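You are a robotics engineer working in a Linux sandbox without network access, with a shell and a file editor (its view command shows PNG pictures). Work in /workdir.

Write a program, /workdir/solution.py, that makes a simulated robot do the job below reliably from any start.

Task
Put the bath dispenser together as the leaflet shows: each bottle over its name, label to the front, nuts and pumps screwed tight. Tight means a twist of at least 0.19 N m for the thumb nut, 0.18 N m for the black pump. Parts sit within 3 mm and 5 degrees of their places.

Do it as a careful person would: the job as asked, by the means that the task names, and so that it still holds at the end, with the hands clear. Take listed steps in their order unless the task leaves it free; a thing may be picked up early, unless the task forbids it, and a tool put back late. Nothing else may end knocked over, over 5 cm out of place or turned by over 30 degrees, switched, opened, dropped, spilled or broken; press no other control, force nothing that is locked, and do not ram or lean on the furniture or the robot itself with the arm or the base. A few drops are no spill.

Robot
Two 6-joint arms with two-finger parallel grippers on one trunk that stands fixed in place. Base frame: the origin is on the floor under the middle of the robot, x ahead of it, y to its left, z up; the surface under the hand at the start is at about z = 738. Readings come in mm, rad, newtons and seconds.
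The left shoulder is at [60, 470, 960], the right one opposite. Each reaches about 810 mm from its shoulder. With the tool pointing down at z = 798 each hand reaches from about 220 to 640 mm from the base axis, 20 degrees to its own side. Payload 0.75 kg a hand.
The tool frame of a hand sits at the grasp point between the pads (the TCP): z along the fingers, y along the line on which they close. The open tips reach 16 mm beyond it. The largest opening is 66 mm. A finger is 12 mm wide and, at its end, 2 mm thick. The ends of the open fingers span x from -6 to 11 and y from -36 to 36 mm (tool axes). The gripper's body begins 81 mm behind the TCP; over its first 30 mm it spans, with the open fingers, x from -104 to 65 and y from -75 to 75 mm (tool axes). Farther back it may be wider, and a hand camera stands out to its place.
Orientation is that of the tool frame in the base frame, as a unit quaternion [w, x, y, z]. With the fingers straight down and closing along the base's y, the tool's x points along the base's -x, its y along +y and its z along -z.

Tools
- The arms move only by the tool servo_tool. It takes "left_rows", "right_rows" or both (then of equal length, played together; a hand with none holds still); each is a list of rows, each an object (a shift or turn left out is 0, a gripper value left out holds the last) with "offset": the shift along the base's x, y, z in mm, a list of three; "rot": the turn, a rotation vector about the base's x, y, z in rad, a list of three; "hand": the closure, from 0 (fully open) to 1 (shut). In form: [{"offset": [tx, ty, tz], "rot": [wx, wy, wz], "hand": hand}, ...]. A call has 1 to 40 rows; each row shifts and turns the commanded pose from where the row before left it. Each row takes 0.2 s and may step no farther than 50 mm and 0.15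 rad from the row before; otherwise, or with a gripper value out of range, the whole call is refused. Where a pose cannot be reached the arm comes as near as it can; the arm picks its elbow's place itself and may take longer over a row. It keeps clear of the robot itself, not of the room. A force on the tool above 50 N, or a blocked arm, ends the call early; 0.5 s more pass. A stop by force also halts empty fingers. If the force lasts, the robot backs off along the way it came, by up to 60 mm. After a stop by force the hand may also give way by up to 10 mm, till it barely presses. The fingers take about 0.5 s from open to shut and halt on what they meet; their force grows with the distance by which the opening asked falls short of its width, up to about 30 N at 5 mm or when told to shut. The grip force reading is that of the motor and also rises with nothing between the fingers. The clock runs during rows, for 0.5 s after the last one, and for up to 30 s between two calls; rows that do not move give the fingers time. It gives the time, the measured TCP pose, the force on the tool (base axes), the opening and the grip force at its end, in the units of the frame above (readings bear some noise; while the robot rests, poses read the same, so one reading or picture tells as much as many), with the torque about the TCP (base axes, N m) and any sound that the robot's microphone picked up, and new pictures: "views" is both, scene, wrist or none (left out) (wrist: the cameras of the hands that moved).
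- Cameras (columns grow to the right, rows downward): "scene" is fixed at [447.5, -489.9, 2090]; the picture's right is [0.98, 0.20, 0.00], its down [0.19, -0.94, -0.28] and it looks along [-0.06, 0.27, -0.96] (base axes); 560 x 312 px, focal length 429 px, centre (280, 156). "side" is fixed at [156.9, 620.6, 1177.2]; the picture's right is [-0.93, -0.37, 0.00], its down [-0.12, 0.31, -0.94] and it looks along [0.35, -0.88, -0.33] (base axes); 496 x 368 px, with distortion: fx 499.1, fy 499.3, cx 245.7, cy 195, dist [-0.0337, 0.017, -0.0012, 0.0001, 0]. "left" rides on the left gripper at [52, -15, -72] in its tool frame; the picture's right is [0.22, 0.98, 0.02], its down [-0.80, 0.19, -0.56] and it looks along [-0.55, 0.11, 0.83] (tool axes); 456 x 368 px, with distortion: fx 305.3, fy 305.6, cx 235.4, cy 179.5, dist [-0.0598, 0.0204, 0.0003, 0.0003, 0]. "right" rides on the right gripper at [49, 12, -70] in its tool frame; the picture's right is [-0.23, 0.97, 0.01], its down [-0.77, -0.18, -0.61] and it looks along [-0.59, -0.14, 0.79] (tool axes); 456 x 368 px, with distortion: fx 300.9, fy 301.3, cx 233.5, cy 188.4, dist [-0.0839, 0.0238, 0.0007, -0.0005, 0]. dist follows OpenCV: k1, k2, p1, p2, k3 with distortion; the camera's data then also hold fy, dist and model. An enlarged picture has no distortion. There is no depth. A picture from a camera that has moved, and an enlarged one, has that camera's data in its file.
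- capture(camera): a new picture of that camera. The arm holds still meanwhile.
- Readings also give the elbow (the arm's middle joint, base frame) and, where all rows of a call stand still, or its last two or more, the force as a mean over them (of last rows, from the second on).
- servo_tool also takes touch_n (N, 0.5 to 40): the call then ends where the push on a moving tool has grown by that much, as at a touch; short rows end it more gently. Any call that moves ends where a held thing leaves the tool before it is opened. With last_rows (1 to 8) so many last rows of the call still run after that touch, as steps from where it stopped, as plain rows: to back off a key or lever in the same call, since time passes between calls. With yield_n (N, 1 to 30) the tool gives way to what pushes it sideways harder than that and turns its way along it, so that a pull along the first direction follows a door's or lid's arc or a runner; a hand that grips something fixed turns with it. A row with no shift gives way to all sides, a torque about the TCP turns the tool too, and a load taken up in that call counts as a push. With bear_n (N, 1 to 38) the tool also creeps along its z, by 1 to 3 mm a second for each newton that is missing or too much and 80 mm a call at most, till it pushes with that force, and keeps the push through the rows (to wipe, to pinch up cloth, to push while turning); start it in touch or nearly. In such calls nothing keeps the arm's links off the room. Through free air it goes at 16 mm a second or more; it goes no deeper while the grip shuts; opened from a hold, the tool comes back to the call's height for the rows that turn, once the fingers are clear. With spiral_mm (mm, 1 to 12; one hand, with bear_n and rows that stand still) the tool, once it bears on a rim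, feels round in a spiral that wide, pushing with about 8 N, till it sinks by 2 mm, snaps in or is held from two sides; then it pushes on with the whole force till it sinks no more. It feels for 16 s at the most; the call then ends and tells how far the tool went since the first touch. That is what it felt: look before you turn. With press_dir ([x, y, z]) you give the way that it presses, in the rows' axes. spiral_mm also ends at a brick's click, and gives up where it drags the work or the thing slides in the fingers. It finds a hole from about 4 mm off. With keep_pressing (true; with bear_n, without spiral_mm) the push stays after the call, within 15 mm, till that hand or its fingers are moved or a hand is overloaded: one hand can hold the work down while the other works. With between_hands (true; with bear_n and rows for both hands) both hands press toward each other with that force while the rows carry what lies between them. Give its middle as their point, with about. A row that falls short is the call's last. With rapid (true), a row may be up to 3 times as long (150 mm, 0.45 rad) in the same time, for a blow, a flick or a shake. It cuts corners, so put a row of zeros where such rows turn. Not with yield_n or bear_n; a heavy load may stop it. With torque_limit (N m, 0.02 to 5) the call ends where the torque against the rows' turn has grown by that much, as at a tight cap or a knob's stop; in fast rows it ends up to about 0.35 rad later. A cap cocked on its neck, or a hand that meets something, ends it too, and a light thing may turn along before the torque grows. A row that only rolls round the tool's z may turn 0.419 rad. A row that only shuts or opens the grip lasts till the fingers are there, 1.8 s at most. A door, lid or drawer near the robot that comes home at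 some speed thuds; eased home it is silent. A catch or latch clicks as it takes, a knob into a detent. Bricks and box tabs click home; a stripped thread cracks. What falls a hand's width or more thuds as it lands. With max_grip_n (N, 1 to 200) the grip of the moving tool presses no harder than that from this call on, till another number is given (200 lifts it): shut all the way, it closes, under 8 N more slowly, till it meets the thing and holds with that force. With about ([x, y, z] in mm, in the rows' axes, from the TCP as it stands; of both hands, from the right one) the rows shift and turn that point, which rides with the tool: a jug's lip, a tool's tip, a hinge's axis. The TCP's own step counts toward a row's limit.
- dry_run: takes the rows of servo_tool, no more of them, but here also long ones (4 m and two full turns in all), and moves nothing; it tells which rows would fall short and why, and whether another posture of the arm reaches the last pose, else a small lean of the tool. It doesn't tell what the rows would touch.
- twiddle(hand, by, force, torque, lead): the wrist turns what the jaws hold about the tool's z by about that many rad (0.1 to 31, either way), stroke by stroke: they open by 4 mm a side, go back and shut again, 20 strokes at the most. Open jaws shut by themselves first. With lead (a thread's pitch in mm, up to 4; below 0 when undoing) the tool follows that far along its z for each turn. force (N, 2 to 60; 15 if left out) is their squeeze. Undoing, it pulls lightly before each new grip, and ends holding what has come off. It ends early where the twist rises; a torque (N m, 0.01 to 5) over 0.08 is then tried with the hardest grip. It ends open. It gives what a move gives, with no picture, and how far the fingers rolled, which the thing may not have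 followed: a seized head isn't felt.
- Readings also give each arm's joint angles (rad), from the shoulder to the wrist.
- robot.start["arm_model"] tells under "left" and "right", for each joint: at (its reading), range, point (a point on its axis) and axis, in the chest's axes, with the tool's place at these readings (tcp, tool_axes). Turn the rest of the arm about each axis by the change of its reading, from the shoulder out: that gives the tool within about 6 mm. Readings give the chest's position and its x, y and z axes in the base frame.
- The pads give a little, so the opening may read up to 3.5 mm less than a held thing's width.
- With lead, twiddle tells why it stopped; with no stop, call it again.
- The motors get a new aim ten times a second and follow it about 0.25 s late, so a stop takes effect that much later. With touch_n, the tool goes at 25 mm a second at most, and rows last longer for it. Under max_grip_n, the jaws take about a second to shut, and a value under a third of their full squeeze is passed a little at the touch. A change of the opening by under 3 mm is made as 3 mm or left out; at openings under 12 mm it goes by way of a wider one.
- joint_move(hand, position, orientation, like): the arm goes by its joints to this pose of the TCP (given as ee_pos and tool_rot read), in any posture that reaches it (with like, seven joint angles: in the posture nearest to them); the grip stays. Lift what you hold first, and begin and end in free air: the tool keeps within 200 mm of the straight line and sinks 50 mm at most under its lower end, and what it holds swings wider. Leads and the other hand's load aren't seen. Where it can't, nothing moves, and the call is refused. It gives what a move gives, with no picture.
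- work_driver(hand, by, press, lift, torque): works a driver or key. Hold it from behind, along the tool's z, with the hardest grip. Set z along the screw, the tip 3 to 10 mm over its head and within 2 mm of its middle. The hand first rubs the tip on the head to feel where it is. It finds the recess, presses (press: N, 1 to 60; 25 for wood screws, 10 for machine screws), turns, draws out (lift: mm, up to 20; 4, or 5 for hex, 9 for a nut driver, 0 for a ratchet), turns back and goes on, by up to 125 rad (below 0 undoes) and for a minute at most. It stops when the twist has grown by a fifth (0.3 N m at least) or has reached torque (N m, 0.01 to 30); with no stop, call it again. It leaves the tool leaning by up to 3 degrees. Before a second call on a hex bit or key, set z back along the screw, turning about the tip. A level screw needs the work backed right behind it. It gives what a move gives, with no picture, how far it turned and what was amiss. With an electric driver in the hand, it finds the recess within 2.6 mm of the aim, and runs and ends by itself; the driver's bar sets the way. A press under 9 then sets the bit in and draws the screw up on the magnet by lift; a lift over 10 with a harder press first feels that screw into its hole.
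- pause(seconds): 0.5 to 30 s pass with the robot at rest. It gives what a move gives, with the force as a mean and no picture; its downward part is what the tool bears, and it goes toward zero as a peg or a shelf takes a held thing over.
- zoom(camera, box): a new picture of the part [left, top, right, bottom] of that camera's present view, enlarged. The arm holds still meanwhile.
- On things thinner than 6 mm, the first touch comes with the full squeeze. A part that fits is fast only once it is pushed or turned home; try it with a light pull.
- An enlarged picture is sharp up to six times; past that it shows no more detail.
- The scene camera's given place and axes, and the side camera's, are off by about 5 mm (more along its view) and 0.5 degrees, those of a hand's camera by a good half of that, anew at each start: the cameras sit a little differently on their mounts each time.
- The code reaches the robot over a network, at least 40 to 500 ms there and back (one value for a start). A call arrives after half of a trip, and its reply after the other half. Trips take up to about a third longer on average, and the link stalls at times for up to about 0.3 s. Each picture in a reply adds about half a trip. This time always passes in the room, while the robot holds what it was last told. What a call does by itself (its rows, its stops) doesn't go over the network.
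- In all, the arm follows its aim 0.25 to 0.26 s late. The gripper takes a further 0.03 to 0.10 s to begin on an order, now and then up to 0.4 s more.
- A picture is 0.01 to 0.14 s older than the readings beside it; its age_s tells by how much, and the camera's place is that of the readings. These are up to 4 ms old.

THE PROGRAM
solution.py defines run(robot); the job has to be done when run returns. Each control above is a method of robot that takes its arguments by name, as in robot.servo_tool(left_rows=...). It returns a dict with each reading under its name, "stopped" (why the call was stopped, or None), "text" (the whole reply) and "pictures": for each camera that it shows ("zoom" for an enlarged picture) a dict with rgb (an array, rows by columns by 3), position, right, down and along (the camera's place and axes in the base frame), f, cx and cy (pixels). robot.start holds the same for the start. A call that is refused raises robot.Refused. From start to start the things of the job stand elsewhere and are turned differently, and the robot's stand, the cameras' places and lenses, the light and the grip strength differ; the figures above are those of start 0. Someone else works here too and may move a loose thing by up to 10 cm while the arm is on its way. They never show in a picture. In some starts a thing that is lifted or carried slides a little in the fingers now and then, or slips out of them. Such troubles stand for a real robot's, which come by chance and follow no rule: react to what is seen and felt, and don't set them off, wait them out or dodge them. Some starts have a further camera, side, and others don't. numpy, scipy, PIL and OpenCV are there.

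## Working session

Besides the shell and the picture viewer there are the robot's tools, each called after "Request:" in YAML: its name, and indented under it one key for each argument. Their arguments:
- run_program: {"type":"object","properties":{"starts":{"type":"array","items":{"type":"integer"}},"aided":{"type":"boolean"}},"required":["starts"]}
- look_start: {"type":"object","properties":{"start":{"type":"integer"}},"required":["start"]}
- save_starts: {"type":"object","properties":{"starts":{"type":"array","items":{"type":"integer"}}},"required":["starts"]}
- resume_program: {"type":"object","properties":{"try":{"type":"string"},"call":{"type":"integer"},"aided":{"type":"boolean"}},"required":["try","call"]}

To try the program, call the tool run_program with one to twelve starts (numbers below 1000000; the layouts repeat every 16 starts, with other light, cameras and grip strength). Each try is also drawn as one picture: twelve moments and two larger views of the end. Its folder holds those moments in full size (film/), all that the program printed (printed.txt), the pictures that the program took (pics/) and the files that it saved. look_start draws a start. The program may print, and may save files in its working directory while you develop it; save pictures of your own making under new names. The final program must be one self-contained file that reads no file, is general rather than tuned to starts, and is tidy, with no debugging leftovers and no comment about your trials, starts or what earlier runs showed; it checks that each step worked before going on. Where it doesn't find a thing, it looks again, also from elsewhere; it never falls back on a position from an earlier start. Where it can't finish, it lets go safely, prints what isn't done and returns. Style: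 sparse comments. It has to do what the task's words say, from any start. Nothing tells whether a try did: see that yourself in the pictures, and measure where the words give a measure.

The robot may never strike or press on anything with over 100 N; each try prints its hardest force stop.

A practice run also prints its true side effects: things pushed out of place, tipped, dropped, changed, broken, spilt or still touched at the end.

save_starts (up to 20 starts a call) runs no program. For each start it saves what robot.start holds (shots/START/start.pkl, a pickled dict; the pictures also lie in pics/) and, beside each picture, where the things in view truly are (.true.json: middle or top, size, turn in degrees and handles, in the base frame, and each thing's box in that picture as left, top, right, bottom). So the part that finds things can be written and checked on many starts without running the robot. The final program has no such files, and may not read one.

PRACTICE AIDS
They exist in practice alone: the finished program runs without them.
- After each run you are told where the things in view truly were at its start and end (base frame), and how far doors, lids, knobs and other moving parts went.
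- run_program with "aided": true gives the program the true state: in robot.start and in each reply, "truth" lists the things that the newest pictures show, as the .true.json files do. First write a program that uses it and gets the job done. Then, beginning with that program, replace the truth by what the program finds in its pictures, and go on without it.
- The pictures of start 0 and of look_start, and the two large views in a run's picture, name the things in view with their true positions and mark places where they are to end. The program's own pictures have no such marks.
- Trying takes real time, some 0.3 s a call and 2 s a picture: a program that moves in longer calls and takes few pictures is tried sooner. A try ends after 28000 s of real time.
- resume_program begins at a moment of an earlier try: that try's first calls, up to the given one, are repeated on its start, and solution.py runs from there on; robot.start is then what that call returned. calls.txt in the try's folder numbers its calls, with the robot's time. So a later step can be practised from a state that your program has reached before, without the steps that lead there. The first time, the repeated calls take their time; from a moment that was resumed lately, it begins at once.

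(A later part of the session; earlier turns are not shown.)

```bash
cd /workdir && cat src/j_job.py
```

```text
# ---------------------------------------------------------------- the job

ORDER = ['bottle'] * 3 + ['plate'] + ['nut'] * 2 + ['pump'] * 3


class Job(Handler):
    def __init__(self, robot):
        super().__init__(robot)
        self.stand, self.reference, self.done = None, None, []

    def survey(self):
        """Finds everything; returns the bottles in the order of their name tags."""
        views = self.calibrate()
        self.reference = overview = self.overview()
        self.things = find_all(overview, views, self.table)
        self.stand, bottles = self.things[0], self.every('bottle')
        if self.stand.T[0, 1] < 0:
            self.stand.T = self.stand.T @ pose(R=rot(Z * PI))
        for thing in self.things:
            thing.hue = hue_of(thing, overview)
        for bottle in bottles:
            bottle.signs += label_signs(bottle, [overview] + views, self.besides(bottle))
        return [bottles[i] for i in assign([self.tag(x, views) for x in (-PITCH, 0, PITCH)], [t.hue for t in bottles])]

    def front_view(self, thing, T, middle, half):
        corners = middle + np.array([[u, 0, v] for u in (-1, 0, 1) for v in (-1, 0, 1)]) * half
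        return self.view_of(thing, thing.at(T).point(corners), -T[:3, 1])

    def tag(self, x, views):
        for _ in range(2):
            found = tag_hues(self.stand, x, filter(None, views), self.besides(self.stand))
            if found:
                return np.median(found, axis=0)
            views = [self.front_view(self.stand, self.stand.T, (x, -46, 25), (24, 0, 12))]
        return np.full(3, np.nan)

    def face(self, bottle, surely):
        """Turns the bottle's frame so that the label is its front; looks at its sides while in doubt."""
        unseen = [0, 1, 2, 3]
        while unseen and (surely or np.diff(np.sort(bottle.signs))[-1] < 0.25):
            quarter = max(unseen, key=lambda i: bottle.signs[i])
            unseen.remove(quarter)
            view = self.front_view(bottle, bottle.T @ pose(R=rot(Z * quarter * PI / 2)), (0, -25, 66), (14, 0, 28))
            if view:
                self.locate(bottle, [view, self.from_above(bottle.surface())])
                signs = label_signs(bottle, [view], self.besides(bottle))
                bottle.signs = np.clip(bottle.signs, -1, 1) + signs
                surely = surely and signs[quarter] < 0
            trace('face', quarter, bool(view), bottle.signs)  #D
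        quarter = int(bottle.signs.argmax())
        bottle.T, bottle.signs = bottle.T @ pose(R=rot(Z * quarter * PI / 2)), np.roll(bottle.signs, -quarter)

    def searches(self, part, overview):
        """Views in which to seek a part, the parts of them that count, and the heights at which it may be."""
        last_seen = part.place
        yield overview, changed(self.reference, overview, [part.surface(), part.at(part.noted).surface()]), (0, 40, 80, 120)
        yield overview, overview, (0, 120)
        patch = np.array([[x, y, self.table + 5] for x in range(-120, 121, 40) for y in range(-120, 121, 40)])
        for spot in sorted(itertools.product((330, 560), range(-440, 441, 220), (0,)), key=lambda p: norm(p - last_seen))[:6]:
            for side in -1, 1:
                view = self.view_of(part, patch + spot, np.array([-0.1, 0.4 * side, 1]))
                if view:
                    yield view, view, (0, 40)

    def seek(self, part, overview, others):
        """Finds a part that has moved or fallen, and makes sure of its pose from close by."""
        tracker, best = Tracker(part, others, self.table), (0.0, part.T)
        for view, searched, heights in self.searches(part, overview):
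            for lead in itertools.islice(tracker.leads(view, searched, heights), 3 if view is overview else 1):
                believed, part.T = part.T, lead[0].T
                points = np.concatenate([thing.core()[::9] for thing in lead[:4]])
                views = [view, *filter(None, [self.view_of(part, points, np.array([-0.5, side, 1])) for side in (-0.6, 0.6)])]
                part.T = believed
                if len(views) > 1:
                    best = max(best, tracker.settled(lead, views), key=lambda pair: pair[0])
                    trace('REFOUND', part.kind, best[0], len(views), part.at(best[1]).middle(), np.degrees(tilt_of(best[1])), tracker.gap(part.at(best[1]))); note(part, best[1], lead, views, others)  #D
                if best[0] > 0.5:
                    break
            if best[0] > 0.37:
                part.T, part.signs = best[1], np.zeros(4)
                return
        raise Failed(f'the {part.kind} cannot be found')

    def refresh(self, suspect=None):
        """Checks from above that the loose things are where they were, and finds those that are not."""
        def strayed(thing):
            now, before = thing.at(thing.T), thing.at(thing.T)
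            (share, count), (former, _) = [fit(t, [view], self.besides(thing), STANDING)
                                           for t, view in ((now, overview), (before, self.reference))]
            trace('check', thing.kind, share, former, rel(thing.T, now.T))  #D
            return count > 25 and (share < max(0.75 * former, 0.22) or norm(now.surface() - thing.surface()).max() > 4)

        overview = self.overview()
        for host in self.every('stand') + self.every('block'):
            variants = [host.at(pose(Z * host.place[2], rot(Z * by) @ host.T[:3, :3])) for by in np.arange(-0.6, 0.6, 0.025)]
            found = Finder(overview, self.table).search(variants, 4) if strayed(host) else []
            self.locate(host, [overview], guesses=[t.T for _, t in found], least=0.25)
        lost = [t for t in self.besides(*self.done) if t is suspect or t.kind in LIFT and strayed(t)]
        for part in list(lost):
            self.seek(part, overview, self.besides(*lost))
            lost.remove(part)
        self.reference = overview
        for thing in self.things:
            thing.noted, self.farthest = thing.T, max(self.farthest, thing.surface()[:, 0].max())

    def seat(self, spot):
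        return pose(self.stand.point(spot), self.stand.T[:3, :3])

    def sits(self, part, spot):
        off = inv(self.seat(spot)) @ part.T
        if part.kind in LEAD:
            return norm(off[:2, 3]) < 5 and -10 < off[2, 3] < 2.8 and tilt_of(off) < 0.12
        turn = wrap(yaw_of(off), 2 * PI if part.kind == 'bottle' else PI)
        return norm(off[:3, 3]) < 3 and max(tilt_of(off), abs(turn)) < np.radians(4.5)

    def carry(self, part, way):
        """One leg; after trouble, what is still held goes back to where it came from."""
        arm, grasp = way.arm, way.grasp
        self.take(arm, grasp, part)
        if not grasp.lift:
            return self.drag(arm, grasp, way.end)
        origin = part.T
        try:
            self.lift(arm, grasp)
            self.put(arm, grasp, way.end)
        except Failed as trouble:
            trace('TROUBLE in carry', trouble)  #D
            if arm.held:
                self.put(arm, grasp, origin)
            raise

    def release(self):
        """Sets down what is still held and takes the hands off."""
        for arm in self.arms.values():
            with contextlib.suppress(Failed, self.robot.Refused):
                if arm.held:
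                    arm.lower(self.table, 22)
            with contextlib.suppress(Failed, self.robot.Refused):
                if arm.held or arm.T[2, 3] < self.table + 200:
                    self.let_go(arm)

    def bring(self, part, plan):
        """Carries a part till the plan has no further leg; after trouble it looks at everything anew."""
        stale, suspect = True, None
        for _ in range(12):
            try:
                if stale:
                    self.refresh(suspect)
                way = plan()
                if way is None:
                    return
                trace('LEG', part.kind, way.arm.name, 'lean', np.degrees(way.grasp.lean), 'w', way.grasp.width, apply(way.grasp.T, (PAD_X, 0, 13)), part.place, way.end[:3, 3], 'tilt', np.degrees([tilt_of(part.T), tilt_of(way.end)]).round(), 'margin', self.margin)  #D
                self.carry(part, way)
                stale = False
            except (Failed, self.robot.Refused) as trouble:
                print('Trying again:', trouble)
                trace('TROUBLE', trouble); spy(part.place, 100)  #D
                self.release()
                stale, suspect = True, part
        raise Failed(f'the {part.kind} could not be fitted')

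    def make_way(self, nut, part, spot):
        def plan():
            return self.next_leg(nut, None) if self.hemmed_in(nut, part, self.seat(spot)) else None

        if plan():
            self.bring(nut, plan)

    def install(self, part, spot):
        def plan():
            if part.kind == 'bottle':
                self.face(part, self.sits(part, spot))
            if not self.sits(part, spot):
                return self.next_leg(part, self.seat(spot))
            if part.kind in LEAD:
                self.screw(part)

        for nut in self.every('nut') if part.kind not in LEAD else []:
            self.make_way(nut, part, spot)
        self.bring(part, plan)
        self.done.append(part)

    def assemble(self):
        for bottle, x in zip(self.survey(), (-PITCH, 0, PITCH)):
            self.install(bottle, (x, 0, FLOOR))
        self.install(self.every('plate')[0], (0, 0, POST_TOP))
        for nut, x in zip(sorted(self.every('nut'), key=lambda t: t.place[0]), (-STUD_X, STUD_X)):
            self.install(nut, (x, 0, NUT_SET))
        for pump, x in zip(sorted(self.every('pump'), key=lambda t: t.place[0]), (-PITCH, 0, PITCH)):
            self.install(pump, (x, 0, FLOOR + PUMP_SET))


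def run(robot):
    job = Job(robot)
    try:
        job.assemble()
        print('The dispenser is assembled.')
    except (Failed, robot.Refused) as trouble:
        print(f'Not done: {trouble}. Still to be fitted:', ', '.join(ORDER[len(job.done):]))
        job.release()
    for arm in job.arms.values():
        with contextlib.suppress(Failed, robot.Refused):
            job.park(arm)
```

```bash
cd /workdir && cat src/g_plan.py
```

```text
# ---------------------------------------------------------------- planning

LIFT = dict(bottle=38, plate=36, nut=20, pump=110)
DETOUR = dict(bottle=0.5, plate=1.2, nut=0.5, pump=0.8)
BACK_OFF, MARGINS, TABLE_EDGE = 45, (8, 5, 2.5), 210
TRUNK_FRONT, TRUNK_TOP = 185, 845
LEANS = np.radians(np.arange(-50, 51, 5))
AROUND, ASKEW = np.radians(np.arange(0, 360, 15)), (0, -0.15, 0.15, -0.3, 0.3)
GRID, STEPS = 25, np.array([step for step in itertools.product((-1, 0, 1), repeat=3) if any(step)])


def upright(thing):
    return tilt_of(thing.T) < 0.12


class Grasp:
    """A tool pose in a part's frame, with the lowest corner of the fingertips at the given spot."""

    def __init__(self, part, spot, yaw, lean, width, side=0.0, cost=0.0, in_hole=False, drags=False):
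        R = tool_axes(yaw, lean, side)
        middle = part.scale * np.array(spot) + Z * (3 * np.cos(lean) + 5.5 * abs(np.sin(lean)))
        self.T = pose(middle - R @ (PAD_X, 0, TIP - 3), R)
        self.width, self.lean, self.in_hole, self.exact = width * part.scale, lean, in_hole, not (in_hole or side)
        self.opening, self.askew = min(OPEN, self.width + 16), 0.0
        self.lift = 0 if drags else LIFT[part.kind] * part.scale
        self.cost = cost + 2 * lean ** 2 + 0.5 * max(-lean, 0) + 4 * abs(side)

    @property
    def grip(self):
        """The part's pose in the tool's frame once it is held."""
        return inv(self.T) @ pose(R=rot(Z * self.askew))

    def spares(self, part):
        """Whether the fingers pass a pump's spout."""
        if part.kind != 'pump':
            return True
        T = part.T @ self.T
        shut, spread = [apply(T, fingers(width, np.linspace(0, 0.8, 12)).reshape(-1, 3))
                        for width in (self.width - 2, self.opening - 2)]
        swept = np.concatenate([shut] + [spread + (backed_off(T, by) - T)[:3, 3] for by in (12, 24, 36)])
        return Thing('spout', part.T, part.scale).distance(swept).min() > 1.5


def round_grasp(part, yaw, lean):
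    low, width = (5, 25) if part.kind == 'nut' else (6, 32)
    return Grasp(part, (0, 0, low - 4 * abs(lean)), yaw, lean, width)


def lying_grasp(part, yaw, lean, askew=0.0):
    """A bottle that is taken askew rolls square with the fingers."""
    z, width = dict(bottle=(62, 50), nut=(10, 25), pump=(9, 32))[part.kind]
    grasp = Grasp(part, (0, 0, 0), yaw + askew, lean, width * (1 + abs(askew) / 4))
    grasp.T[:3, 3] = Z * z * part.scale - grasp.T[:3, :3] @ (PAD_X, 0, TIP - 2.5 - 5 * np.sin(lean) ** 4)
    grasp.cost, grasp.askew = 4 * wrap(lean, PI / 4) ** 2 + 0.6 * np.cos(lean) ** 2, askew
    return grasp


def plate_grasps(plate, lean, raised):
    """By its sides near the middle, or at one end with a finger in the hole."""
    sides, low, steep = (0, -0.13, 0.13) if raised else (0,), -5 if raised else 0.5, max(abs(lean) - 0.45, 0)
    spots = [(x, 0) for x in (0, -16, 16, -26, 26, 36, -44, 44)] + [(-36, by * side) for side in sides for by in (1, 2)]
    return ([[Grasp(plate, (x * np.cos(yaw), 0, low), yaw, lean, 44, side, abs(x) / 120 + 1.8 * (side != 0)) for yaw in (0, PI)]
             for x, side in dict.fromkeys(spots)]
            + [[Grasp(plate, (x, 5 * np.sin(lean) * np.sin(yaw), max(low, 8 * steep - 5)), yaw, lean, 56, side,
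                      2 + 12 * steep ** 2, in_hole=True)]
               for x, yaw, side in itertools.product((-111, 111), (-PI / 2, PI / 2), sides) if steep < 0.3])


def grasps(part, raised=False):
    """Families of grasps that the part's symmetry makes alike."""
    if part.kind == 'plate':
        return [family for lean in LEANS for family in plate_grasps(part, lean, raised)]
    yaws = np.radians(np.arange(0, 360, 5))
    if tilt_of(part.T) > 0.6:
        leans = np.radians(np.outer((1, -1), (0, 20, 35, 45, 55, 65, 78, 90, 102, 115, 125, 135, 145, 160, 179))).flat
        if part.kind == 'bottle':
            return [[lying_grasp(part, yaw, lean, askew) for askew in ASKEW] for lean in leans for yaw in AROUND[::6]]
        return [[lying_grasp(part, yaw, lean) for yaw in yaws] for lean in leans]
    if part.kind == 'bottle':
        return ([[Grasp(part, (0, 0, 82), yaw, lean, 50)] for yaw in AROUND[::6] for lean in np.r_[LEANS, 0.96, 1.05, 1.13]]
                + [[Grasp(part, (0, 0, 112), yaw, lean, 23, cost=3)] for yaw in AROUND for lean in np.r_[LEANS, 0.96, 1.05]])
    return [[round_grasp(part, yaw, lean) for yaw in yaws] for lean in np.r_[LEANS, 0.96, 1.05]]


def backed_off(T, by=BACK_OFF):
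    way = Z - T[:3, 2]
    return shifted(T, way * by / way[2])


Way = collections.namedtuple('Way', 'cost arm grasp end family')
Sweep = collections.namedtuple('Sweep', 'arm lean yaws')


class Planner:
    """Keeps the arms clear of the things on the table."""

    def __init__(self):
        self.things, self.table, self.arms = [], Calibration.ROUGH_TABLE, {}
        self.margin, self.farthest = MARGINS[0], 600.0

    def every(self, kind):
        return [t for t in self.things if t.kind == kind]

    def besides(self, *things):
        return [t for t in self.things if t not in things]

    def room(self, body, things):
        """Least distance of some balls from the table, the trunk, the things and the leaflet that leans behind them."""
        x, _, z, radius = body.T
        gaps = z - self.table, np.maximum(x - TRUNK_FRONT, z - TRUNK_TOP), self.farthest + 25 + 0.6 * (z - self.table) - x
        least = np.min(gaps - radius)
        for thing in things:
            near = norm(body[:, :3] - thing.place) < (260 if thing.kind != 'nut' else 90)
            if near.any():
                least = min(least, (thing.distance(body[near, :3]) - body[near, 3]).min())
        return least

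    def room_with_load(self, arm, q):
        body = arm.body(q, arm.width)
        if arm.held:
            load = arm.held.at(arm.kin.tool(q) @ arm.grip).surface()
            body = np.r_[body, np.c_[load, np.zeros(len(load))]]
        return self.room(body, self.besides(arm.held))

    def clearance(self, arm, T, opening, things):
        q = arm.solve(T, 0.06)
        if q is None:
            return -1.0
        body = arm.body(q, opening)
        body[:, 2] = np.maximum(body[:, 2], self.table + 5)
        body[:, 3] += (self.margin - 2) * (body[:, 3] > 0)
        return self.room(body, things) - 2

    def ease(self, arm, grasp, part, at):
        """How well the arm can take the part from this pose, or leave it there; 0 if it cannot."""
        T, others = at @ grasp.T, self.besides(part)
        if T[2, 2] > -0.4 or abs(T[2, 1]) > 0.6:
            return 0.0
        lifted, backed = shifted(T, Z * grasp.lift), backed_off(T)
        if any(arm.solve(p, 0.06) is None for p in (lifted, T, backed)) or not grasp.spares(part.at(at)):
            return 0.0
        if part.kind != 'plate' and apply(T, fingers(grasp.opening))[..., 2].min() < self.table - 2:
            return 0.0
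        least = 8.0
        for tool, opening, rise in [(between(T, backed, s), grasp.opening, 0) for s in (0, 0.4, 1)] + [
                (T, grasp.width + 6, 0), (lifted, grasp.width + 6, grasp.lift)]:
            itself = [] if grasp.in_hole else [part.at(shifted(at, Z * rise))]
            least = min(least, self.clearance(arm, tool, opening, others))
            if least <= 0 or self.clearance(arm, tool, opening, itself) <= 0:
                return 0.0
        q = arm.solve(T)
        return 50 + least - abs(q[5]) - 4 * abs(q[3]) - 60 * abs(T[2, 1])

    def best_way(self, arm, family, part, at):
        ease, grasp = max(((self.ease(arm, grasp, part, at), grasp) for grasp in family), key=lambda pair: pair[0])
        return grasp if ease > 0 else None

    def ways(self, part, start, end, families):
        """Arms and grasps that carry the part, the cheapest first, each with the pose in which it then ends."""
        def cost(family, arm):
            return family[0].cost + 3 * min(arm.strain(start @ grasp.T, part.at(start)) for grasp in family[:2])

        for family, arm in sorted(itertools.product(families, self.arms.values()), key=lambda pair: cost(*pair)):
            last = self.best_way(arm, [grasp for grasp in family if start is end or not grasp.askew], part, end)
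            first = last and (last if start is end else self.best_way(arm, family, part, start))
            if first:
                yield Way(cost(family, arm) + 8 * abs(first.askew), arm, first, end @ last.T @ first.grip, family)

    def usable(self, part, T, families, count):
        return [way.family for way in itertools.islice(self.ways(part, T, T, families), count)]

    def elbow_room(self, part):
        """The widest of the margins with which the part can be taken, or 0."""
        for self.margin in MARGINS:
            if self.usable(part, part.T, grasps(part), 1):
                return self.margin
        return 0

    def hemmed_in(self, part, other, T):
        """Whether the part would be harder to take with the other one at T."""
        now, before = self.elbow_room(part), other.T
        other.T = T
        later, other.T = self.elbow_room(part), before
        return later < now

    def free_spots(self, part, R):
        """Poses on the table for the part turned as R, well apart and in reach of both arms."""
        spots = np.array([[x, y, 0] for x in range(275, 441, 15) for y in range(-210, 211, 15)])
        model = part.resting(R, self.table)
        points = model.surface()
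        points = (spots[:, None] + points[::len(points) // 30]).reshape(-1, 3)
        room = np.min([t.distance(points) for t in self.besides(part)] + [points[:, 0] - TABLE_EDGE], 0)
        room = room.reshape(len(spots), -1).min(1)
        far = np.max([norm((spots - arm.kin.shoulder)[:, :2]) for arm in self.arms.values()], 0)
        chosen = []
        for i in np.argsort(np.maximum(far, 560) - 2 * np.minimum(room, 70)):
            if room[i] > 28 and all(norm(spots[i] - other) > 60 for other in chosen):
                chosen.append(spots[i])
        return [shifted(model.T, spot) for spot in chosen[:5]]

    def spread_out(self, part, R, step):
        spots = [self.free_spots(part, rot(Z * yaw) @ R) for yaw in AROUND[::step]]
        return [T for row in itertools.zip_longest(*spots) for T in row if T is not None]

    def stopovers(self, part):
        """Poses in which a part can be left standing to be taken anew, the best first."""
        step = dict(bottle=2, plate=1, nut=24).get(part.kind)
        return self.spread_out(part, np.eye(3), step) if step else []

    def next_leg(self, part, goal):
        """The next leg of a part's way to its goal; with no goal, or if it has fallen, to where it can stand."""
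        families = grasps(part, part.place[2] > self.table + 9)
        usual = self.plans if goal is not None and upright(part) else self.rightings
        choices = [(usual, margin) for margin in MARGINS]
        if part.kind == 'plate':
            choices = [(method, margin) for margin in MARGINS for method in (usual, self.drags)]
        elif part.kind == 'pump' and upright(part):
            choices += [(self.rightings, margin) for margin in MARGINS]
        for method, self.margin in choices:
            plans = method(part, families, goal)
            if plans:
                return min(plans, key=lambda plan: plan[0])[1]
        raise Failed(f'the {part.kind} is out of reach')

    def way(self, part, start, end, families):
        return next(self.ways(part, start, end, families), None)

    def plans(self, part, families, goal):
        """Costs and first legs of ways to the goal, straight or by a stopover."""
        straight, detour = self.way(part, part.T, goal, [f for f in families if f[0].exact]), DETOUR[part.kind]
        plans = [(straight.cost, straight)] if straight else []
        if straight and straight.cost < detour:
            return plans
        firsts = self.usable(part, part.T, families, 20)
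        lasts = self.usable(part, goal, [f for f in grasps(part) if f[0].exact], 30)
        for rank, spot in enumerate(self.stopovers(part)):
            first = self.way(part, part.T, spot, firsts)
            last = first and self.way(part, first.end, goal, lasts)
            if last:
                turn = norm(rotvec(last.end @ inv(first.end))) + norm(rotvec(part.T @ inv(first.end)))
                plans.append((detour + 0.4 * first.cost + last.cost + 0.02 * turn + 0.002 * rank, first))
            if len(plans) > 24:
                break
        return plans

    def rightings(self, part, families, goal):
        """Costs and first legs of ways that stand the part up, if need be after laying it down another way."""
        def legs(start, spots, count):
            usable = self.usable(part, start, families, 40) if count > 2 else families
            ways = filter(None, (self.way(part, start, spot, usable) for spot in spots))
            return [(way.cost + 0.004 * rank + 0.3 * abs(way.arm.kin.joints(way.end @ way.grasp.T)[3]), way)
                    for rank, way in enumerate(itertools.islice(ways, count))]

        spots = [goal] if part.kind == 'pump' else self.stopovers(part)
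        plans = legs(part.T, spots, 24)
        if plans or part.kind == 'plate' or upright(part) and part.kind != 'pump':
            return plans
        up = heading(part.T[2])
        on_side = rot(-Y * PI / 2) @ rot(Z * (wrap(up, PI / 2) * (part.kind == 'bottle') - up))
        for cost, first in legs(part.T, self.spread_out(part, on_side, 1), 24):
            plans += [(cost + more + 0.3 * abs(last.arm.kin.joints(first.end @ last.grasp.T)[3]), first)
                      for more, last in legs(first.end, spots, 2)]
        return plans or legs(part.T, self.spread_out(part, part.T[:3, :3], 6), 8)

    def drags(self, plate, families, _):
        """Costs and legs of short pulls by one end that bring the plate within reach."""
        rest, raised, plans = self.every('rest')[0], plate.place[2] > self.table + 9, []
        ends = [[Grasp(plate, (-x * np.cos(yaw), 0, -2 if raised else 0.5), yaw, lean, 44, side, drags=True)]
                for x, yaw, lean, side in itertools.product((100, 124), (0, PI), LEANS, (0, -0.15, 0.15) if raised else (0,))]
        ends = self.usable(plate, plate.T, ends, 20)
        for shift, swivel in itertools.product(range(-96, 97, 12), (0, -0.1, 0.1, -0.2, 0.2)):
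            moved = plate.at(turned(plate.T, Z * swivel, plate.place) @ pose(X * shift))
            if (not raised or abs(rest.local(moved.place)[0]) < 42) and all(
                    t.distance(moved.surface()).min() > 6 for t in self.besides(plate, rest)):
                first = self.way(plate, plate.T, moved.T, ends)
                last = first and self.way(plate, moved.T, moved.T, families)
                if last:
                    plans.append((0.4 * first.cost + last.cost + 0.01 * abs(shift) + 2 * abs(swivel), first))
        return plans

    def sweeps(self, part):
        """Arms, leans and falling runs of tool yaws along which a seated part can be turned."""
        others, centre, found, self.margin = self.besides(part), pose(part.place), [], MARGINS[0]
        for lean, arm in itertools.product(np.radians([0, 8, 15, 20, 25, 30, 35, 40]), self.arms.values()):
            def fits(yaw):
                grasp = round_grasp(part, yaw, lean)
                T = centre @ grasp.T
                return (norm(arm.wrist(T)) < REACH - 7 and arm.solve(backed_off(T)) is not None
                        and self.clearance(arm, T, grasp.opening - 4, others) > 0)

            yaws = heading(part.place - arm.kin.shoulder) + np.radians(np.arange(165, -166, -5))
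            runs = [list(run) for good, run in itertools.groupby(yaws, fits) if good]
            found += [Sweep(arm, lean, np.array(run)) for run in runs if len(run) > 7]
        return found

    @staticmethod
    def best_stroke(part, sweeps, longest, worth):
        """The sweep and the yaws of the stroke of most worth that begins where the fingers pass the spout."""
        strokes = [(sweep, sweep.yaws[first:first + longest]) for sweep in sweeps for first in range(len(sweep.yaws) - 4)]
        for sweep, yaws in sorted(strokes, key=lambda stroke: -worth(*stroke)):
            if round_grasp(part, yaws[0] - yaw_of(part.T), sweep.lean).spares(part):
                return sweep, yaws
        raise Failed(f'the {part.kind} cannot be turned')

    def long_stroke(self, part, sweeps, last_arm):
        def worth(sweep, yaws):
            return (len(yaws) + 0.01 * len(sweep.yaws)) * (1 - sweep.lean) * (1 + 0.6 * (sweep.arm is last_arm))

        return self.best_stroke(part, sweeps, 44, worth)

    def short_stroke(self, part, sweeps, last, side):
        """A stroke near the posture in which the arm is least stretched, where it feels a twist best."""
        def worth(sweep, yaws):
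            off = abs(yaws.mean() - heading(part.place - sweep.arm.kin.shoulder) - 0.2 * side)
            stretch = norm(sweep.arm.wrist(pose(part.place) @ round_grasp(part, yaws.mean(), sweep.lean).T))
            return len(yaws) + 0.3 * (sweep is last) + (sweep.arm is last.arm) - off - 3 * sweep.lean - max(stretch - 555, 0) / 30

        return self.best_stroke(part, sweeps, 6, worth)

    def crossing(self, arm, a, b):
        """Joint angles from a to b that swing round the shoulder and keep a load upright where they can."""
        plain = np.linspace(a, b, int(np.abs((b - a) * (2, 2, 1.5, 1, 1, 0.6)).max() / 0.07) + 2)
        if arm.held is None:
            return list(plain)
        A, B = arm.kin.tool(a), arm.kin.tool(b)
        u, v = A[:3, 3] - arm.kin.shoulder, B[:3, 3] - arm.kin.shoulder
        reach, path = max(norm(arm.wrist(A)), norm(arm.wrist(B)), 570), []
        for s in np.linspace(0, 1, len(plain)):
            T = arm.midway(a, b, s)
            out = level(heading(u) + s * (heading(v) - heading(u))) * ((1 - s) * norm(u[:2]) + s * norm(v[:2]))
            T[:2, 3] = (arm.kin.shoulder + out)[:2]
            path.append(arm.solve(arm.pulled_in(T, reach), -0.25))
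        if any(q is None for q in path) or np.abs(np.diff(path, axis=0)).max() > 0.4:
            return list(plain)
        return list(np.clip(path, Q_MIN, Q_MAX))

    def haul(self, arm):
        """The shortest free shift over the table that brings a heavy load to where the shoulder can lift it."""
        best = arm.strain(arm.T), 0 * Z
        for aside in 0, -0.4, 0.4, -0.8, 0.8:
            for length in range(10, 240, 10):
                shift = -length * level(arm.q[0] + aside)
                T = shifted(arm.T, shift + 10 * Z)
                if arm.solve(T, 0.06) is None or self.room_with_load(arm, arm.solve(T)) < 7:
                    break
                best = min(best, (arm.strain(T) + 0.001 * length, shift), key=lambda pair: pair[0])
        return best[1]

    def low_route(self, arm, goal):
        """Joint angles that carry a load low over the table, round things rather than over them, or None."""
        start, last = arm.kin.tool(arm.q), arm.kin.joints(goal)
        shift = (goal - start)[:3, 3]
        end, height = np.round(shift / GRID), arm.held.surface()[:, 2].min() - self.table
        if tilt_of(goal @ inv(start)) > 0.3 or not end[:2].any():
            return None

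        @functools.lru_cache(None)
        def state(*cell):
            gone, ahead = norm(cell[:2]), norm(end[:2] - cell[:2])
            share = np.clip(1.2 * gone / (gone + ahead) - 0.1, 0, 1)
            T = arm.midway(arm.q, last, share)
            T[:3, 3] = start[:3, 3] + GRID * np.array(cell) + share * (shift - GRID * end)
            q = arm.solve(T, 0.03 if gone and ahead else -0.05)
            return q, -1 if q is None else self.room_with_load(arm, q), arm.strain(T)

        def passable(a, b):
            (p, *_), (q, room, strain) = state(*a), state(*b)
            at_an_end = a[:2] == b[:2] and a[:2] in ((0, 0), tuple(end[:2]))
            return (room > (1 if at_an_end else 15) and np.abs(q - p)[3] < 0.5
                    and (q[1] >= p[1] or strain <= arm.strain(start))
                    and (at_an_end or min(state(*a)[1], state(*np.add(a, b) / 2)[1]) > 15))

        queue, seen = [(0.0, 0.0, [(0, 0, 0)] * 2)], set()
        while queue and len(seen) < 700:
            _, cost, cells = heapq.heappop(queue)
            cell = cells[-1]
            if cell in seen or not passable(*cells[-2:]):
                continue
            if cell == tuple(end):
                return [state(*c)[0] for a, b in zip(cells, cells[1:]) for c in (np.add(a, b) / 2, b)]
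            seen.add(cell)
            toll = 1 + (height + GRID * cell[2]) / 40 + max(28 - state(*cell)[1], 0) / 4
            for step in STEPS:
                to, total = cell + step, cost + toll * norm(step * (1, 1, 0.5))
                if to[2] >= min(end[2], 0):
                    estimate = (2 + min(height, height + shift[2]) / 40) * norm(end - to)
                    heapq.heappush(queue, (total + estimate, total, cells + [tuple(to)]))
        return None

    def route(self, arm, goal):
        """Joint angles up, across and down to a pose, no higher than need be."""
        def room(q):
            return self.room_with_load(arm, q)

        start, best = arm.kin.tool(arm.q), (0, None)
        slack = min(room(arm.q), room(arm.kin.joints(goal)), 4) - 3
        heights = np.r_[np.arange(min(start[2, 3], goal[2, 3]), self.table + 380, 25), self.table + 380]
        for within_reach, height in itertools.product((arm.pulled_in, arm.leaned_in), heights):
            a, b = [within_reach(shifted(T, Z * rise), max(norm(arm.wrist(T)) - 0.3 * rise, 570))
                    for T in (start, goal) for rise in [max(height - T[2, 3], 0)]]
            up, down = arm.line(start, a), arm.line(b, goal)
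            across = arm.eased(self.crossing(arm, up[-1], arm.kin.joints(b)))
            if all(within_limits(q, -0.05) and room(q) > slack for q in up + down):
                least = min(map(room, across))
                if least > best[0]:
                    best = least, up + across + down
                if least > 22:
                    break
        if best[1] is None:
            raise Failed('no free way for the arm')
        return best[1]
```

```bash
cd /workdir && cat src/c_shapes.py src/h_cell.py src/d_vision.py
```

```text
# ---------------------------------------------------------------- shapes

class Shape:
    """Upright blocks and cylinders: their edges, to be seen, and their planes, to hide and to hit things."""
    SIDES = 12

    def __init__(self, spacing=2.5):
        self.spacing = spacing
        self.lines, self.marks = np.zeros((0, 4, 3)), np.zeros((0, 2))
        self.planes = np.zeros((0, self.SIDES + 2, 4))

    def edge(self, points, along, face, other, sharp, rounding):
        self.lines = np.r_[self.lines, np.stack(np.broadcast_arrays(points, along, face, other), 1)]
        self.marks = np.r_[self.marks, np.tile([sharp and not rounding, rounding], (len(points), 1))]

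    def spaced(self, a, b):
        n = max(1, int(round(norm(b - a) / self.spacing)))
        return a + (np.arange(n)[:, None] + 0.5) / n * (b - a)

    def solid(self, at, reach, low, high):
        normals = np.r_[level(np.arange(self.SIDES) * 2 * PI / self.SIDES), [Z, -Z]]
        offsets = normals @ at + np.r_[reach(normals[:-2]), high, -low]
        self.planes = np.r_[self.planes, np.c_[normals, -offsets][None]]

    def block(self, length, width, low, high, at=(0, 0), rounding=0.0, hollow=False):
        at, half = np.r_[at, 0], np.array([length / 2, width / 2, 0])
        inner = half - rounding * (X + Y)
        for out in X, Y, -X, -Y:
            along = np.cross(Z, out)
            a, b = at + (out - along) * inner, at + (out + along) * inner
            self.edge(self.spaced(a, b) + (high - rounding) * Z, along, Z, Z if hollow else out, True, rounding)
            if not hollow:
                self.edge(self.spaced(a, b) + (low + rounding) * Z, along, -Z, out, True, rounding)
                self.edge(b + self.spaced((low + rounding) * Z, (high - rounding) * Z), Z, out, along, True, rounding)
        if not hollow:
            self.solid(at, lambda n: np.abs(n) @ inner + 0.7 * rounding, low + 0.3 * rounding, high - 0.3 * rounding)
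        return self

    def cylinder(self, radius, low, high, at=(0, 0), rounding=0.0, hollow=False):
        at, n = np.r_[at, 0], max(12, int(2 * PI * radius / self.spacing))
        out = level(np.arange(n) * 2 * PI / n)
        self.edge(at + out * (radius - rounding) + (high - rounding) * Z, np.cross(Z, out),
                  Z, Z if hollow else out, True, rounding)
        if not hollow:
            self.edge(at + out * radius + low * Z, np.cross(Z, out), -Z, out, True, 0)
            for way in Z, -Z:
                self.edge(at + self.spaced(low * Z, (high - rounding) * Z), way, 0 * Z, 0 * Z, False, radius)
            self.solid(at, lambda n: np.full(len(n), 0.965 * radius - 0.2 * rounding), low, high - 0.3 * rounding)
        return self

    def sticker(self, width, low, high, y):
        corners = np.array([[-width / 2, y, low], [width / 2, y, low], [width / 2, y, high], [-width / 2, y, high]])
        for a, b in zip(corners, np.roll(corners, 1, 0)):
            self.edge(self.spaced(a, b), unit(b - a), -Y, -Y, True, 0)
        return self

    def outline(self, eye):
        """Points of the edges that face the eye, and their directions."""
        points, along, face, other = self.lines.transpose(1, 0, 2)
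        ray = eye - points
        a, b = (face * ray).sum(1) > 0, (other * ray).sum(1) >= 0
        use = (a != b) | (a & (self.marks[:, 0] > 0))
        out = unit(np.cross(along[use], ray[use]))
        out *= np.where((out * (face + other)[use]).sum(1) < 0, -1, 1)[:, None]
        return points[use] + out * self.marks[use, 1:], along[use]

    def hides(self, points, eye, margin):
        start = self.planes[..., :3] @ points.T + self.planes[..., 3:] - margin
        slope = self.planes[..., :3] @ (eye - points).T + 1e-9
        t = -start / slope
        return (np.where(slope < 0, t, 0).max(1) < np.where(slope > 0, t, 1).min(1)).any(0)

    def distance(self, points):
        return (self.planes[..., :3] @ points.T + self.planes[..., 3:]).max(1).min(0)


# Proportions of the parts, which all share one scale. Fronts face local -y; a pump's spout points along local x.
PITCH, STUD_X = 72.0, 122.3
SLAB_TOP, FLOOR, POST_TOP, STUD_TOP = 40.0, 14.8, 121.0, 136.0
BODY_TOP, NECK_TOP = 105.3, 133.3
REST_TOP = 12.0
NUT_SET, PUMP_SET, PUMP_HOME = 131.5, 122.7, 117.3
PLATE_THICK, NUT_TOP, BLOCK_TOP, COLLAR_TOP, PUMP_TOP, TUBE = 5.0, 16.0, 105.0, 19.0, 41.5, 88.5
LABEL_LINES = (85, 1.6, 0.45), (75, 0.8, 0.5), (65, 1.8, 1.0), (42.5, 1.3, 0.3)  # height, size, darkness


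def make_shapes():
    stand, plate = Shape().block(280, 90, 0, SLAB_TOP), Shape().block(276.5, 44, 0, PLATE_THICK)
    for x in -PITCH, 0, PITCH:
        stand.block(52.4, 52.4, FLOOR, SLAB_TOP, (x, 0), hollow=True)
        plate.cylinder(13.5, 0, PLATE_THICK, (x, 0), hollow=True)
    for x in -STUD_X, STUD_X:
        stand.cylinder(7, SLAB_TOP, POST_TOP, (x, 0)).cylinder(2.9, POST_TOP, STUD_TOP, (x, 0), rounding=0.8)
        plate.cylinder(4, 0, PLATE_THICK, (x, 0), hollow=True)
    return dict(
        stand=stand, plate=plate, block=Shape().block(230, 70, 0, BLOCK_TOP),
        rest=Shape(1.5).block(11, 56, -12, 0, (-51.5, 0)).block(11, 56, -12, 0, (51.5, 0)).block(92, 17, -12, -6),
        bottle=Shape(2).block(50, 50, -0.5, BODY_TOP, rounding=6).cylinder(11.6, BODY_TOP, NECK_TOP)
        .cylinder(7.4, 0, NECK_TOP, hollow=True).sticker(40.4, 35.5, 96.5, -25.3),
        nut=Shape(1.2).cylinder(12.7, 4.5, NUT_TOP).cylinder(7, 0, 4.5).cylinder(3.3, 0, NUT_TOP, hollow=True),
        pump=Shape(1.5).cylinder(16.1, 0, COLLAR_TOP, rounding=2.6).cylinder(13.4, 27.3, PUMP_TOP, rounding=3)
        .block(22, 7, 31, 38, (21, 0), rounding=3.4).cylinder(2.5, -TUBE, 0),
        spout=Shape().block(16, 7, 28, 40, (25, 0)))


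SHAPES = make_shapes()
WEIGHTS, HEAVIEST = dict(bottle=5.1, plate=2.65), 8.0  # N, on the safe side


class Thing:
    def __init__(self, kind, T, scale=1.0):
        self.kind, self.shape, self.T, self.scale = kind, SHAPES[kind], T, scale
        self.weight, self.signs, self.hue, self.noted = WEIGHTS.get(kind, 0) * scale ** 3, np.zeros(4), None, T

    def at(self, T):
        return Thing(self.kind, T, self.scale)

    @property
    def place(self):
        return self.T[:3, 3]

    def local(self, points):
        return (points - self.place) @ self.T[:3, :3] / self.scale

    def point(self, local):
        return apply(self.T, np.asarray(local, float) * self.scale)

    def outline(self, eye):
        points, along = self.shape.outline(self.local(eye))
        return self.point(points), along @ self.T[:3, :3].T

    def hides(self, points, eye, margin=-0.3):
        return self.shape.hides(self.local(points), self.local(eye), margin)

    def distance(self, points):
        return self.shape.distance(self.local(points)) * self.scale

    def surface(self):
        lines, rounding = self.shape.lines[::3], self.shape.marks[::3, 1:]
        return self.point(lines[:, 0] + unit(lines[:, 2] + lines[:, 3]) * rounding)

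    def core(self):
        """Points on and in the thing, leaving out a pump's tube."""
        points = self.surface()
        points = points[self.local(points)[:, 2] > -1]
        return np.r_[points, (points + points.mean(0)) / 2]

    def middle(self):
        return self.core().mean(0)

    def resting(self, R, z):
        """The thing turned as R, with its middle at x = y = 0 and its lowest point at z."""
        thing = self.at(pose(R=R))
        return self.at(pose(np.r_[-thing.middle()[:2], z - thing.surface()[:, 2].min()], R))
# ---------------------------------------------------------------- looking and handling

# bearing and radius of the wrist, height, lean, side lean and turn of the tool
SURVEY = [(0.0, 330, 1000, 0, 0, 0.9), (0.1, 520, 960, 0, 0, 2.0), (0.6, 560, 955, -0.3, 0, 2.6),
          (1.0, 420, 990, 0, 0.35, 1.3), (1.05, 540, 955, 0.4, 0, 0.7), (0.7, 330, 955, 0.5, 0, 0),
          (0.75, 520, 1010, 0, -0.35, 0), (1.1, 520, 955, 0.3, 0, -0.5), (0.9, 560, 955, 0, 0, -1.4),
          (0.5, 540, 965, -0.3, 0, -2.6), (0.35, 440, 955, 0, 0.35, -1.7), (0.2, 330, 960, 0.35, -0.3, -0.7)]


class Cell(Planner):
    def __init__(self, robot):
        super().__init__()
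        self.robot, self.scene = robot, View(robot.start['pictures']['scene'])
        self.arms = {name: Arm(self, name) for name in ('left', 'right')}

    def area(self):
        grid = np.meshgrid(np.arange(215, 800, 15), np.arange(-600, 540, 15), self.table + np.array([0, 160]))
        return np.stack(grid, -1).reshape(-1, 3)

    def park(self, arm):
        """Swings the arm out to where it hides the least of the table."""
        def shown(q):
            view = View(self.robot.start['pictures']['scene'])
            view.cover_balls(arm.bulk(q))
            return view.shows(self.area()).mean() - 0.05 * abs(q[0]) + 0.05 * q[1]

        rest = max((np.array([-out * arm.side, lift, 1.5 - lift, 0, 1.5, 0])
                    for out in (1.2, 1.55, 1.85) for lift in (-0.1, -0.5)), key=shown)
        if np.abs(arm.q - rest).max() > 0.15:
            arm.go(self.route(arm, arm.kin.tool(rest)), 1.5)

    def travel(self, arm, T):
        for other in self.arms.values():
            if other is not arm:
                self.park(other)
        path = arm.held and self.low_route(arm, T)
        trace('LOW', path and len(path)) if arm.held else 0  #D
        arm.go(path or self.route(arm, T), 0.6 if arm.held else 1.0)

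    def scene_part(self, box):
        view = View(self.robot.zoom(camera='scene', box=box.tolist())['pictures']['zoom'])
        view.T = self.scene.T
        for arm in self.arms.values():
            view.cover_balls(arm.bulk(arm.q))
        return view

    def from_above(self, points):
        return self.scene_part(self.scene.box_around(points, 25))

    def overview(self):
        for arm in self.arms.values():
            self.park(arm)
        size = np.array(self.scene.valid.shape[::-1])
        tile = size / min(6, self.scene.depth(np.array([500, -50, self.table])) / self.scene.f)
        uv = self.scene.pixels(self.area())[self.scene.shows(self.area())]
        corners = np.clip(uv.min(0) + np.unique((uv - uv.min(0)) // (tile - 3), axis=0) * (tile - 3), 0, size - tile)
        return stitched([self.scene_part(np.r_[corner, np.minimum(corner + tile, size)]) for corner in corners])

    def view_of(self, thing, points, facing):
        """A hand picture of some points of a thing, as nearly from the given side as can be, or None."""
        others, middle, best = self.besides(thing), points.mean(0), (0.15, None, None)
        nearest = np.clip(np.ptp(points, axis=0).max(), 180, 270)
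        for arm, distance, aside, above in itertools.product(
                self.arms.values(), nearest + np.array([0, 70, 150]), np.linspace(-1.2, 1.2, 9), (0.6, 0.8, 1.0, 1.2)):
            way = level(heading(facing) + aside) * np.cos(above) + Z * np.sin(above)
            worth = way @ unit(facing) * (nearest / distance) ** 0.5
            R = tool_axes(heading(-way), PI / 2 - above - 0.6)
            R = rot(aligning(R @ arm.lens[:3, 2], -unit(way - 0.12 * Z))) @ R
            eye = middle + distance * way
            T = pose(eye - R @ arm.lens[:3, 3], R)
            if worth > best[0] and arm.solve(T, 0.06) is not None and self.room(arm.body(arm.solve(T), OPEN), self.things) > 30:
                worth *= (1 - np.any([t.hides(points, eye, 1) for t in others], 0).mean()) ** 4
                best = max(best, (worth, arm, T), key=lambda option: option[0])
        _, arm, T = best
        if arm is None:
            return None
        self.travel(arm, T)
        arm.open()
        return arm.picture(points, 25)

    def calibrate(self):
        """Looks at the table from many postures; returns the hands' pictures."""
        calibration, views = Calibration(self.overview(), self.arms), []
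        for arm in self.arms.values():
            matched = 0
            for bearing, radius, z, lean, side, turn in SURVEY:
                R = tool_axes((bearing - turn) * arm.side, lean, side * arm.side)
                spot = arm.kin.shoulder + level(bearing * arm.side) * radius + R[:, 2] * HAND
                arm.go(self.crossing(arm, arm.q, arm.kin.joints(pose(np.r_[spot[:2], z], R))), 1.4)
                arm.send([{}])
                views.append(arm.picture())
                matched += calibration.add(views[-1])
            self.park(arm)
            if matched < 6:
                raise Failed(f'the {arm.name} arm could not be calibrated')
        calibration.solve()
        self.scene.T, self.table = calibration.scene, calibration.table
        for view in views:
            view.T = self.arms[view.name].kin.camera(view.q, view.given)
        return views
# ---------------------------------------------------------------- fitting shapes to pictures

STANDING = np.array([8, 8, 0.15, 0.0005, 0.0005, 0.15, 0])
UNTURNED = np.array([8, 8, 0.15, 0.0005, 0.0005, 0.008, 0])
LOOSE = np.array([8, 8, 8, 0.15, 0.15, 0.15, 0])
IN_HAND = np.array([1.5, 0.3, 1.0, 0.01, 0.05, 0.005, 0])
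RISING, GROWING = np.eye(7)[2] * 3, np.eye(7)[6] * 0.02


def seen_edges(view, thing, others):
    points, along = thing.outline(view.eye)
    keep = view.shows(points)
    for other in [thing] + others:
        if keep.any():
            keep[keep] = ~other.hides(points[keep], view.eye, -0.3 if other is thing else 0.8)
    return points[keep], along[keep]


def find_edges(view, points, along, reach):
    """For each point: the direction across its edge, how far off the seen edge lies, and a weight."""
    across = unit(np.cross(along, points - view.eye))
    pixel = np.median(view.depth(points)) / view.f
    reach = max(reach, 1.2 * pixel)
    step = max(reach / 8, 0.5 * pixel)
    n = int(2 * reach / step) + 3
    offsets = np.arange(-n, n + 1) * step
    grid = (points[:, None, None] + along[:, None, None] * np.linspace(-1.2, 1.2, 5)[:, None, None]
            + across[:, None, None] * offsets[:, None])
    profile = view.smooth_at(view.pixels(grid).reshape(len(points), -1, 2), 0.6 * step / pixel).reshape(grid.shape).mean(1)
    slope = norm(profile[:, 2:] - profile[:, :-2])
    left, middle, right = slope[:, :-2], slope[:, 1:-1], slope[:, 2:]
    worth = np.sqrt(middle) * (middle > left) * (middle >= right) * np.exp(-0.5 * (offsets[2:-2] / reach) ** 2)
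    pick = np.arange(len(points)), worth.argmax(1)
    fraction = (right - left)[pick] / np.maximum(2 * (2 * middle - left - right)[pick], 1e-6)
    strength = middle[pick] * (worth[pick] > 0)
    grain = 4 * np.percentile(slope, 30) + 0.5
    return across, offsets[2:-2][pick[1]] + step * np.clip(fraction, -1, 1), strength ** 2 / (strength ** 2 + grain ** 2)


def fit(thing, views, others, spread, pivot=None, reaches=(3, 3, 2, 1.4, 1, 0.6, 0.4)):
    """Moves a thing onto its edges in the views; spread tells how freely it shifts, turns and grows
    in the pivot's frame. Returns the share of the edge points that were found, and their number."""
    pivot = pose(thing.place) if pivot is None else pivot
    held, scale, total = inv(pivot) @ thing.T, thing.scale, np.zeros(7)
    prior = np.diag(1 / np.maximum(spread, 1e-6) ** 2)
    for reach in reaches:
        rows = []
        for view in views:
            points, along = seen_edges(view, thing, others)
            if len(points) > 5:
                across, off, weight = find_edges(view, points, along, reach)
                slopes = np.c_[across @ pivot[:3, :3], np.cross(points - pivot[:3, 3], across) @ pivot[:3, :3],
                               ((points - thing.place) * across).sum(1)]
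                rows.append((slopes, off, weight))
        if not rows:
            return 0.0, 0
        slopes, off, weight = map(np.concatenate, zip(*rows))
        step = np.zeros(7)
        for _ in range(4):
            w = weight / (1 + (2 * (off - slopes @ step) / reach) ** 2) / max(reach, 0.6) ** 2
            step = np.linalg.solve(slopes.T @ (slopes * w[:, None]) + prior, slopes.T @ (w * off) - prior @ total)
        total += step
        thing.T, thing.scale = pivot @ pose(total[:3], rot(total[3:6])) @ held, scale * (1 + total[6])
    return float(np.mean(weight * (np.abs(off - slopes @ step) < 0.7))), len(off)
```

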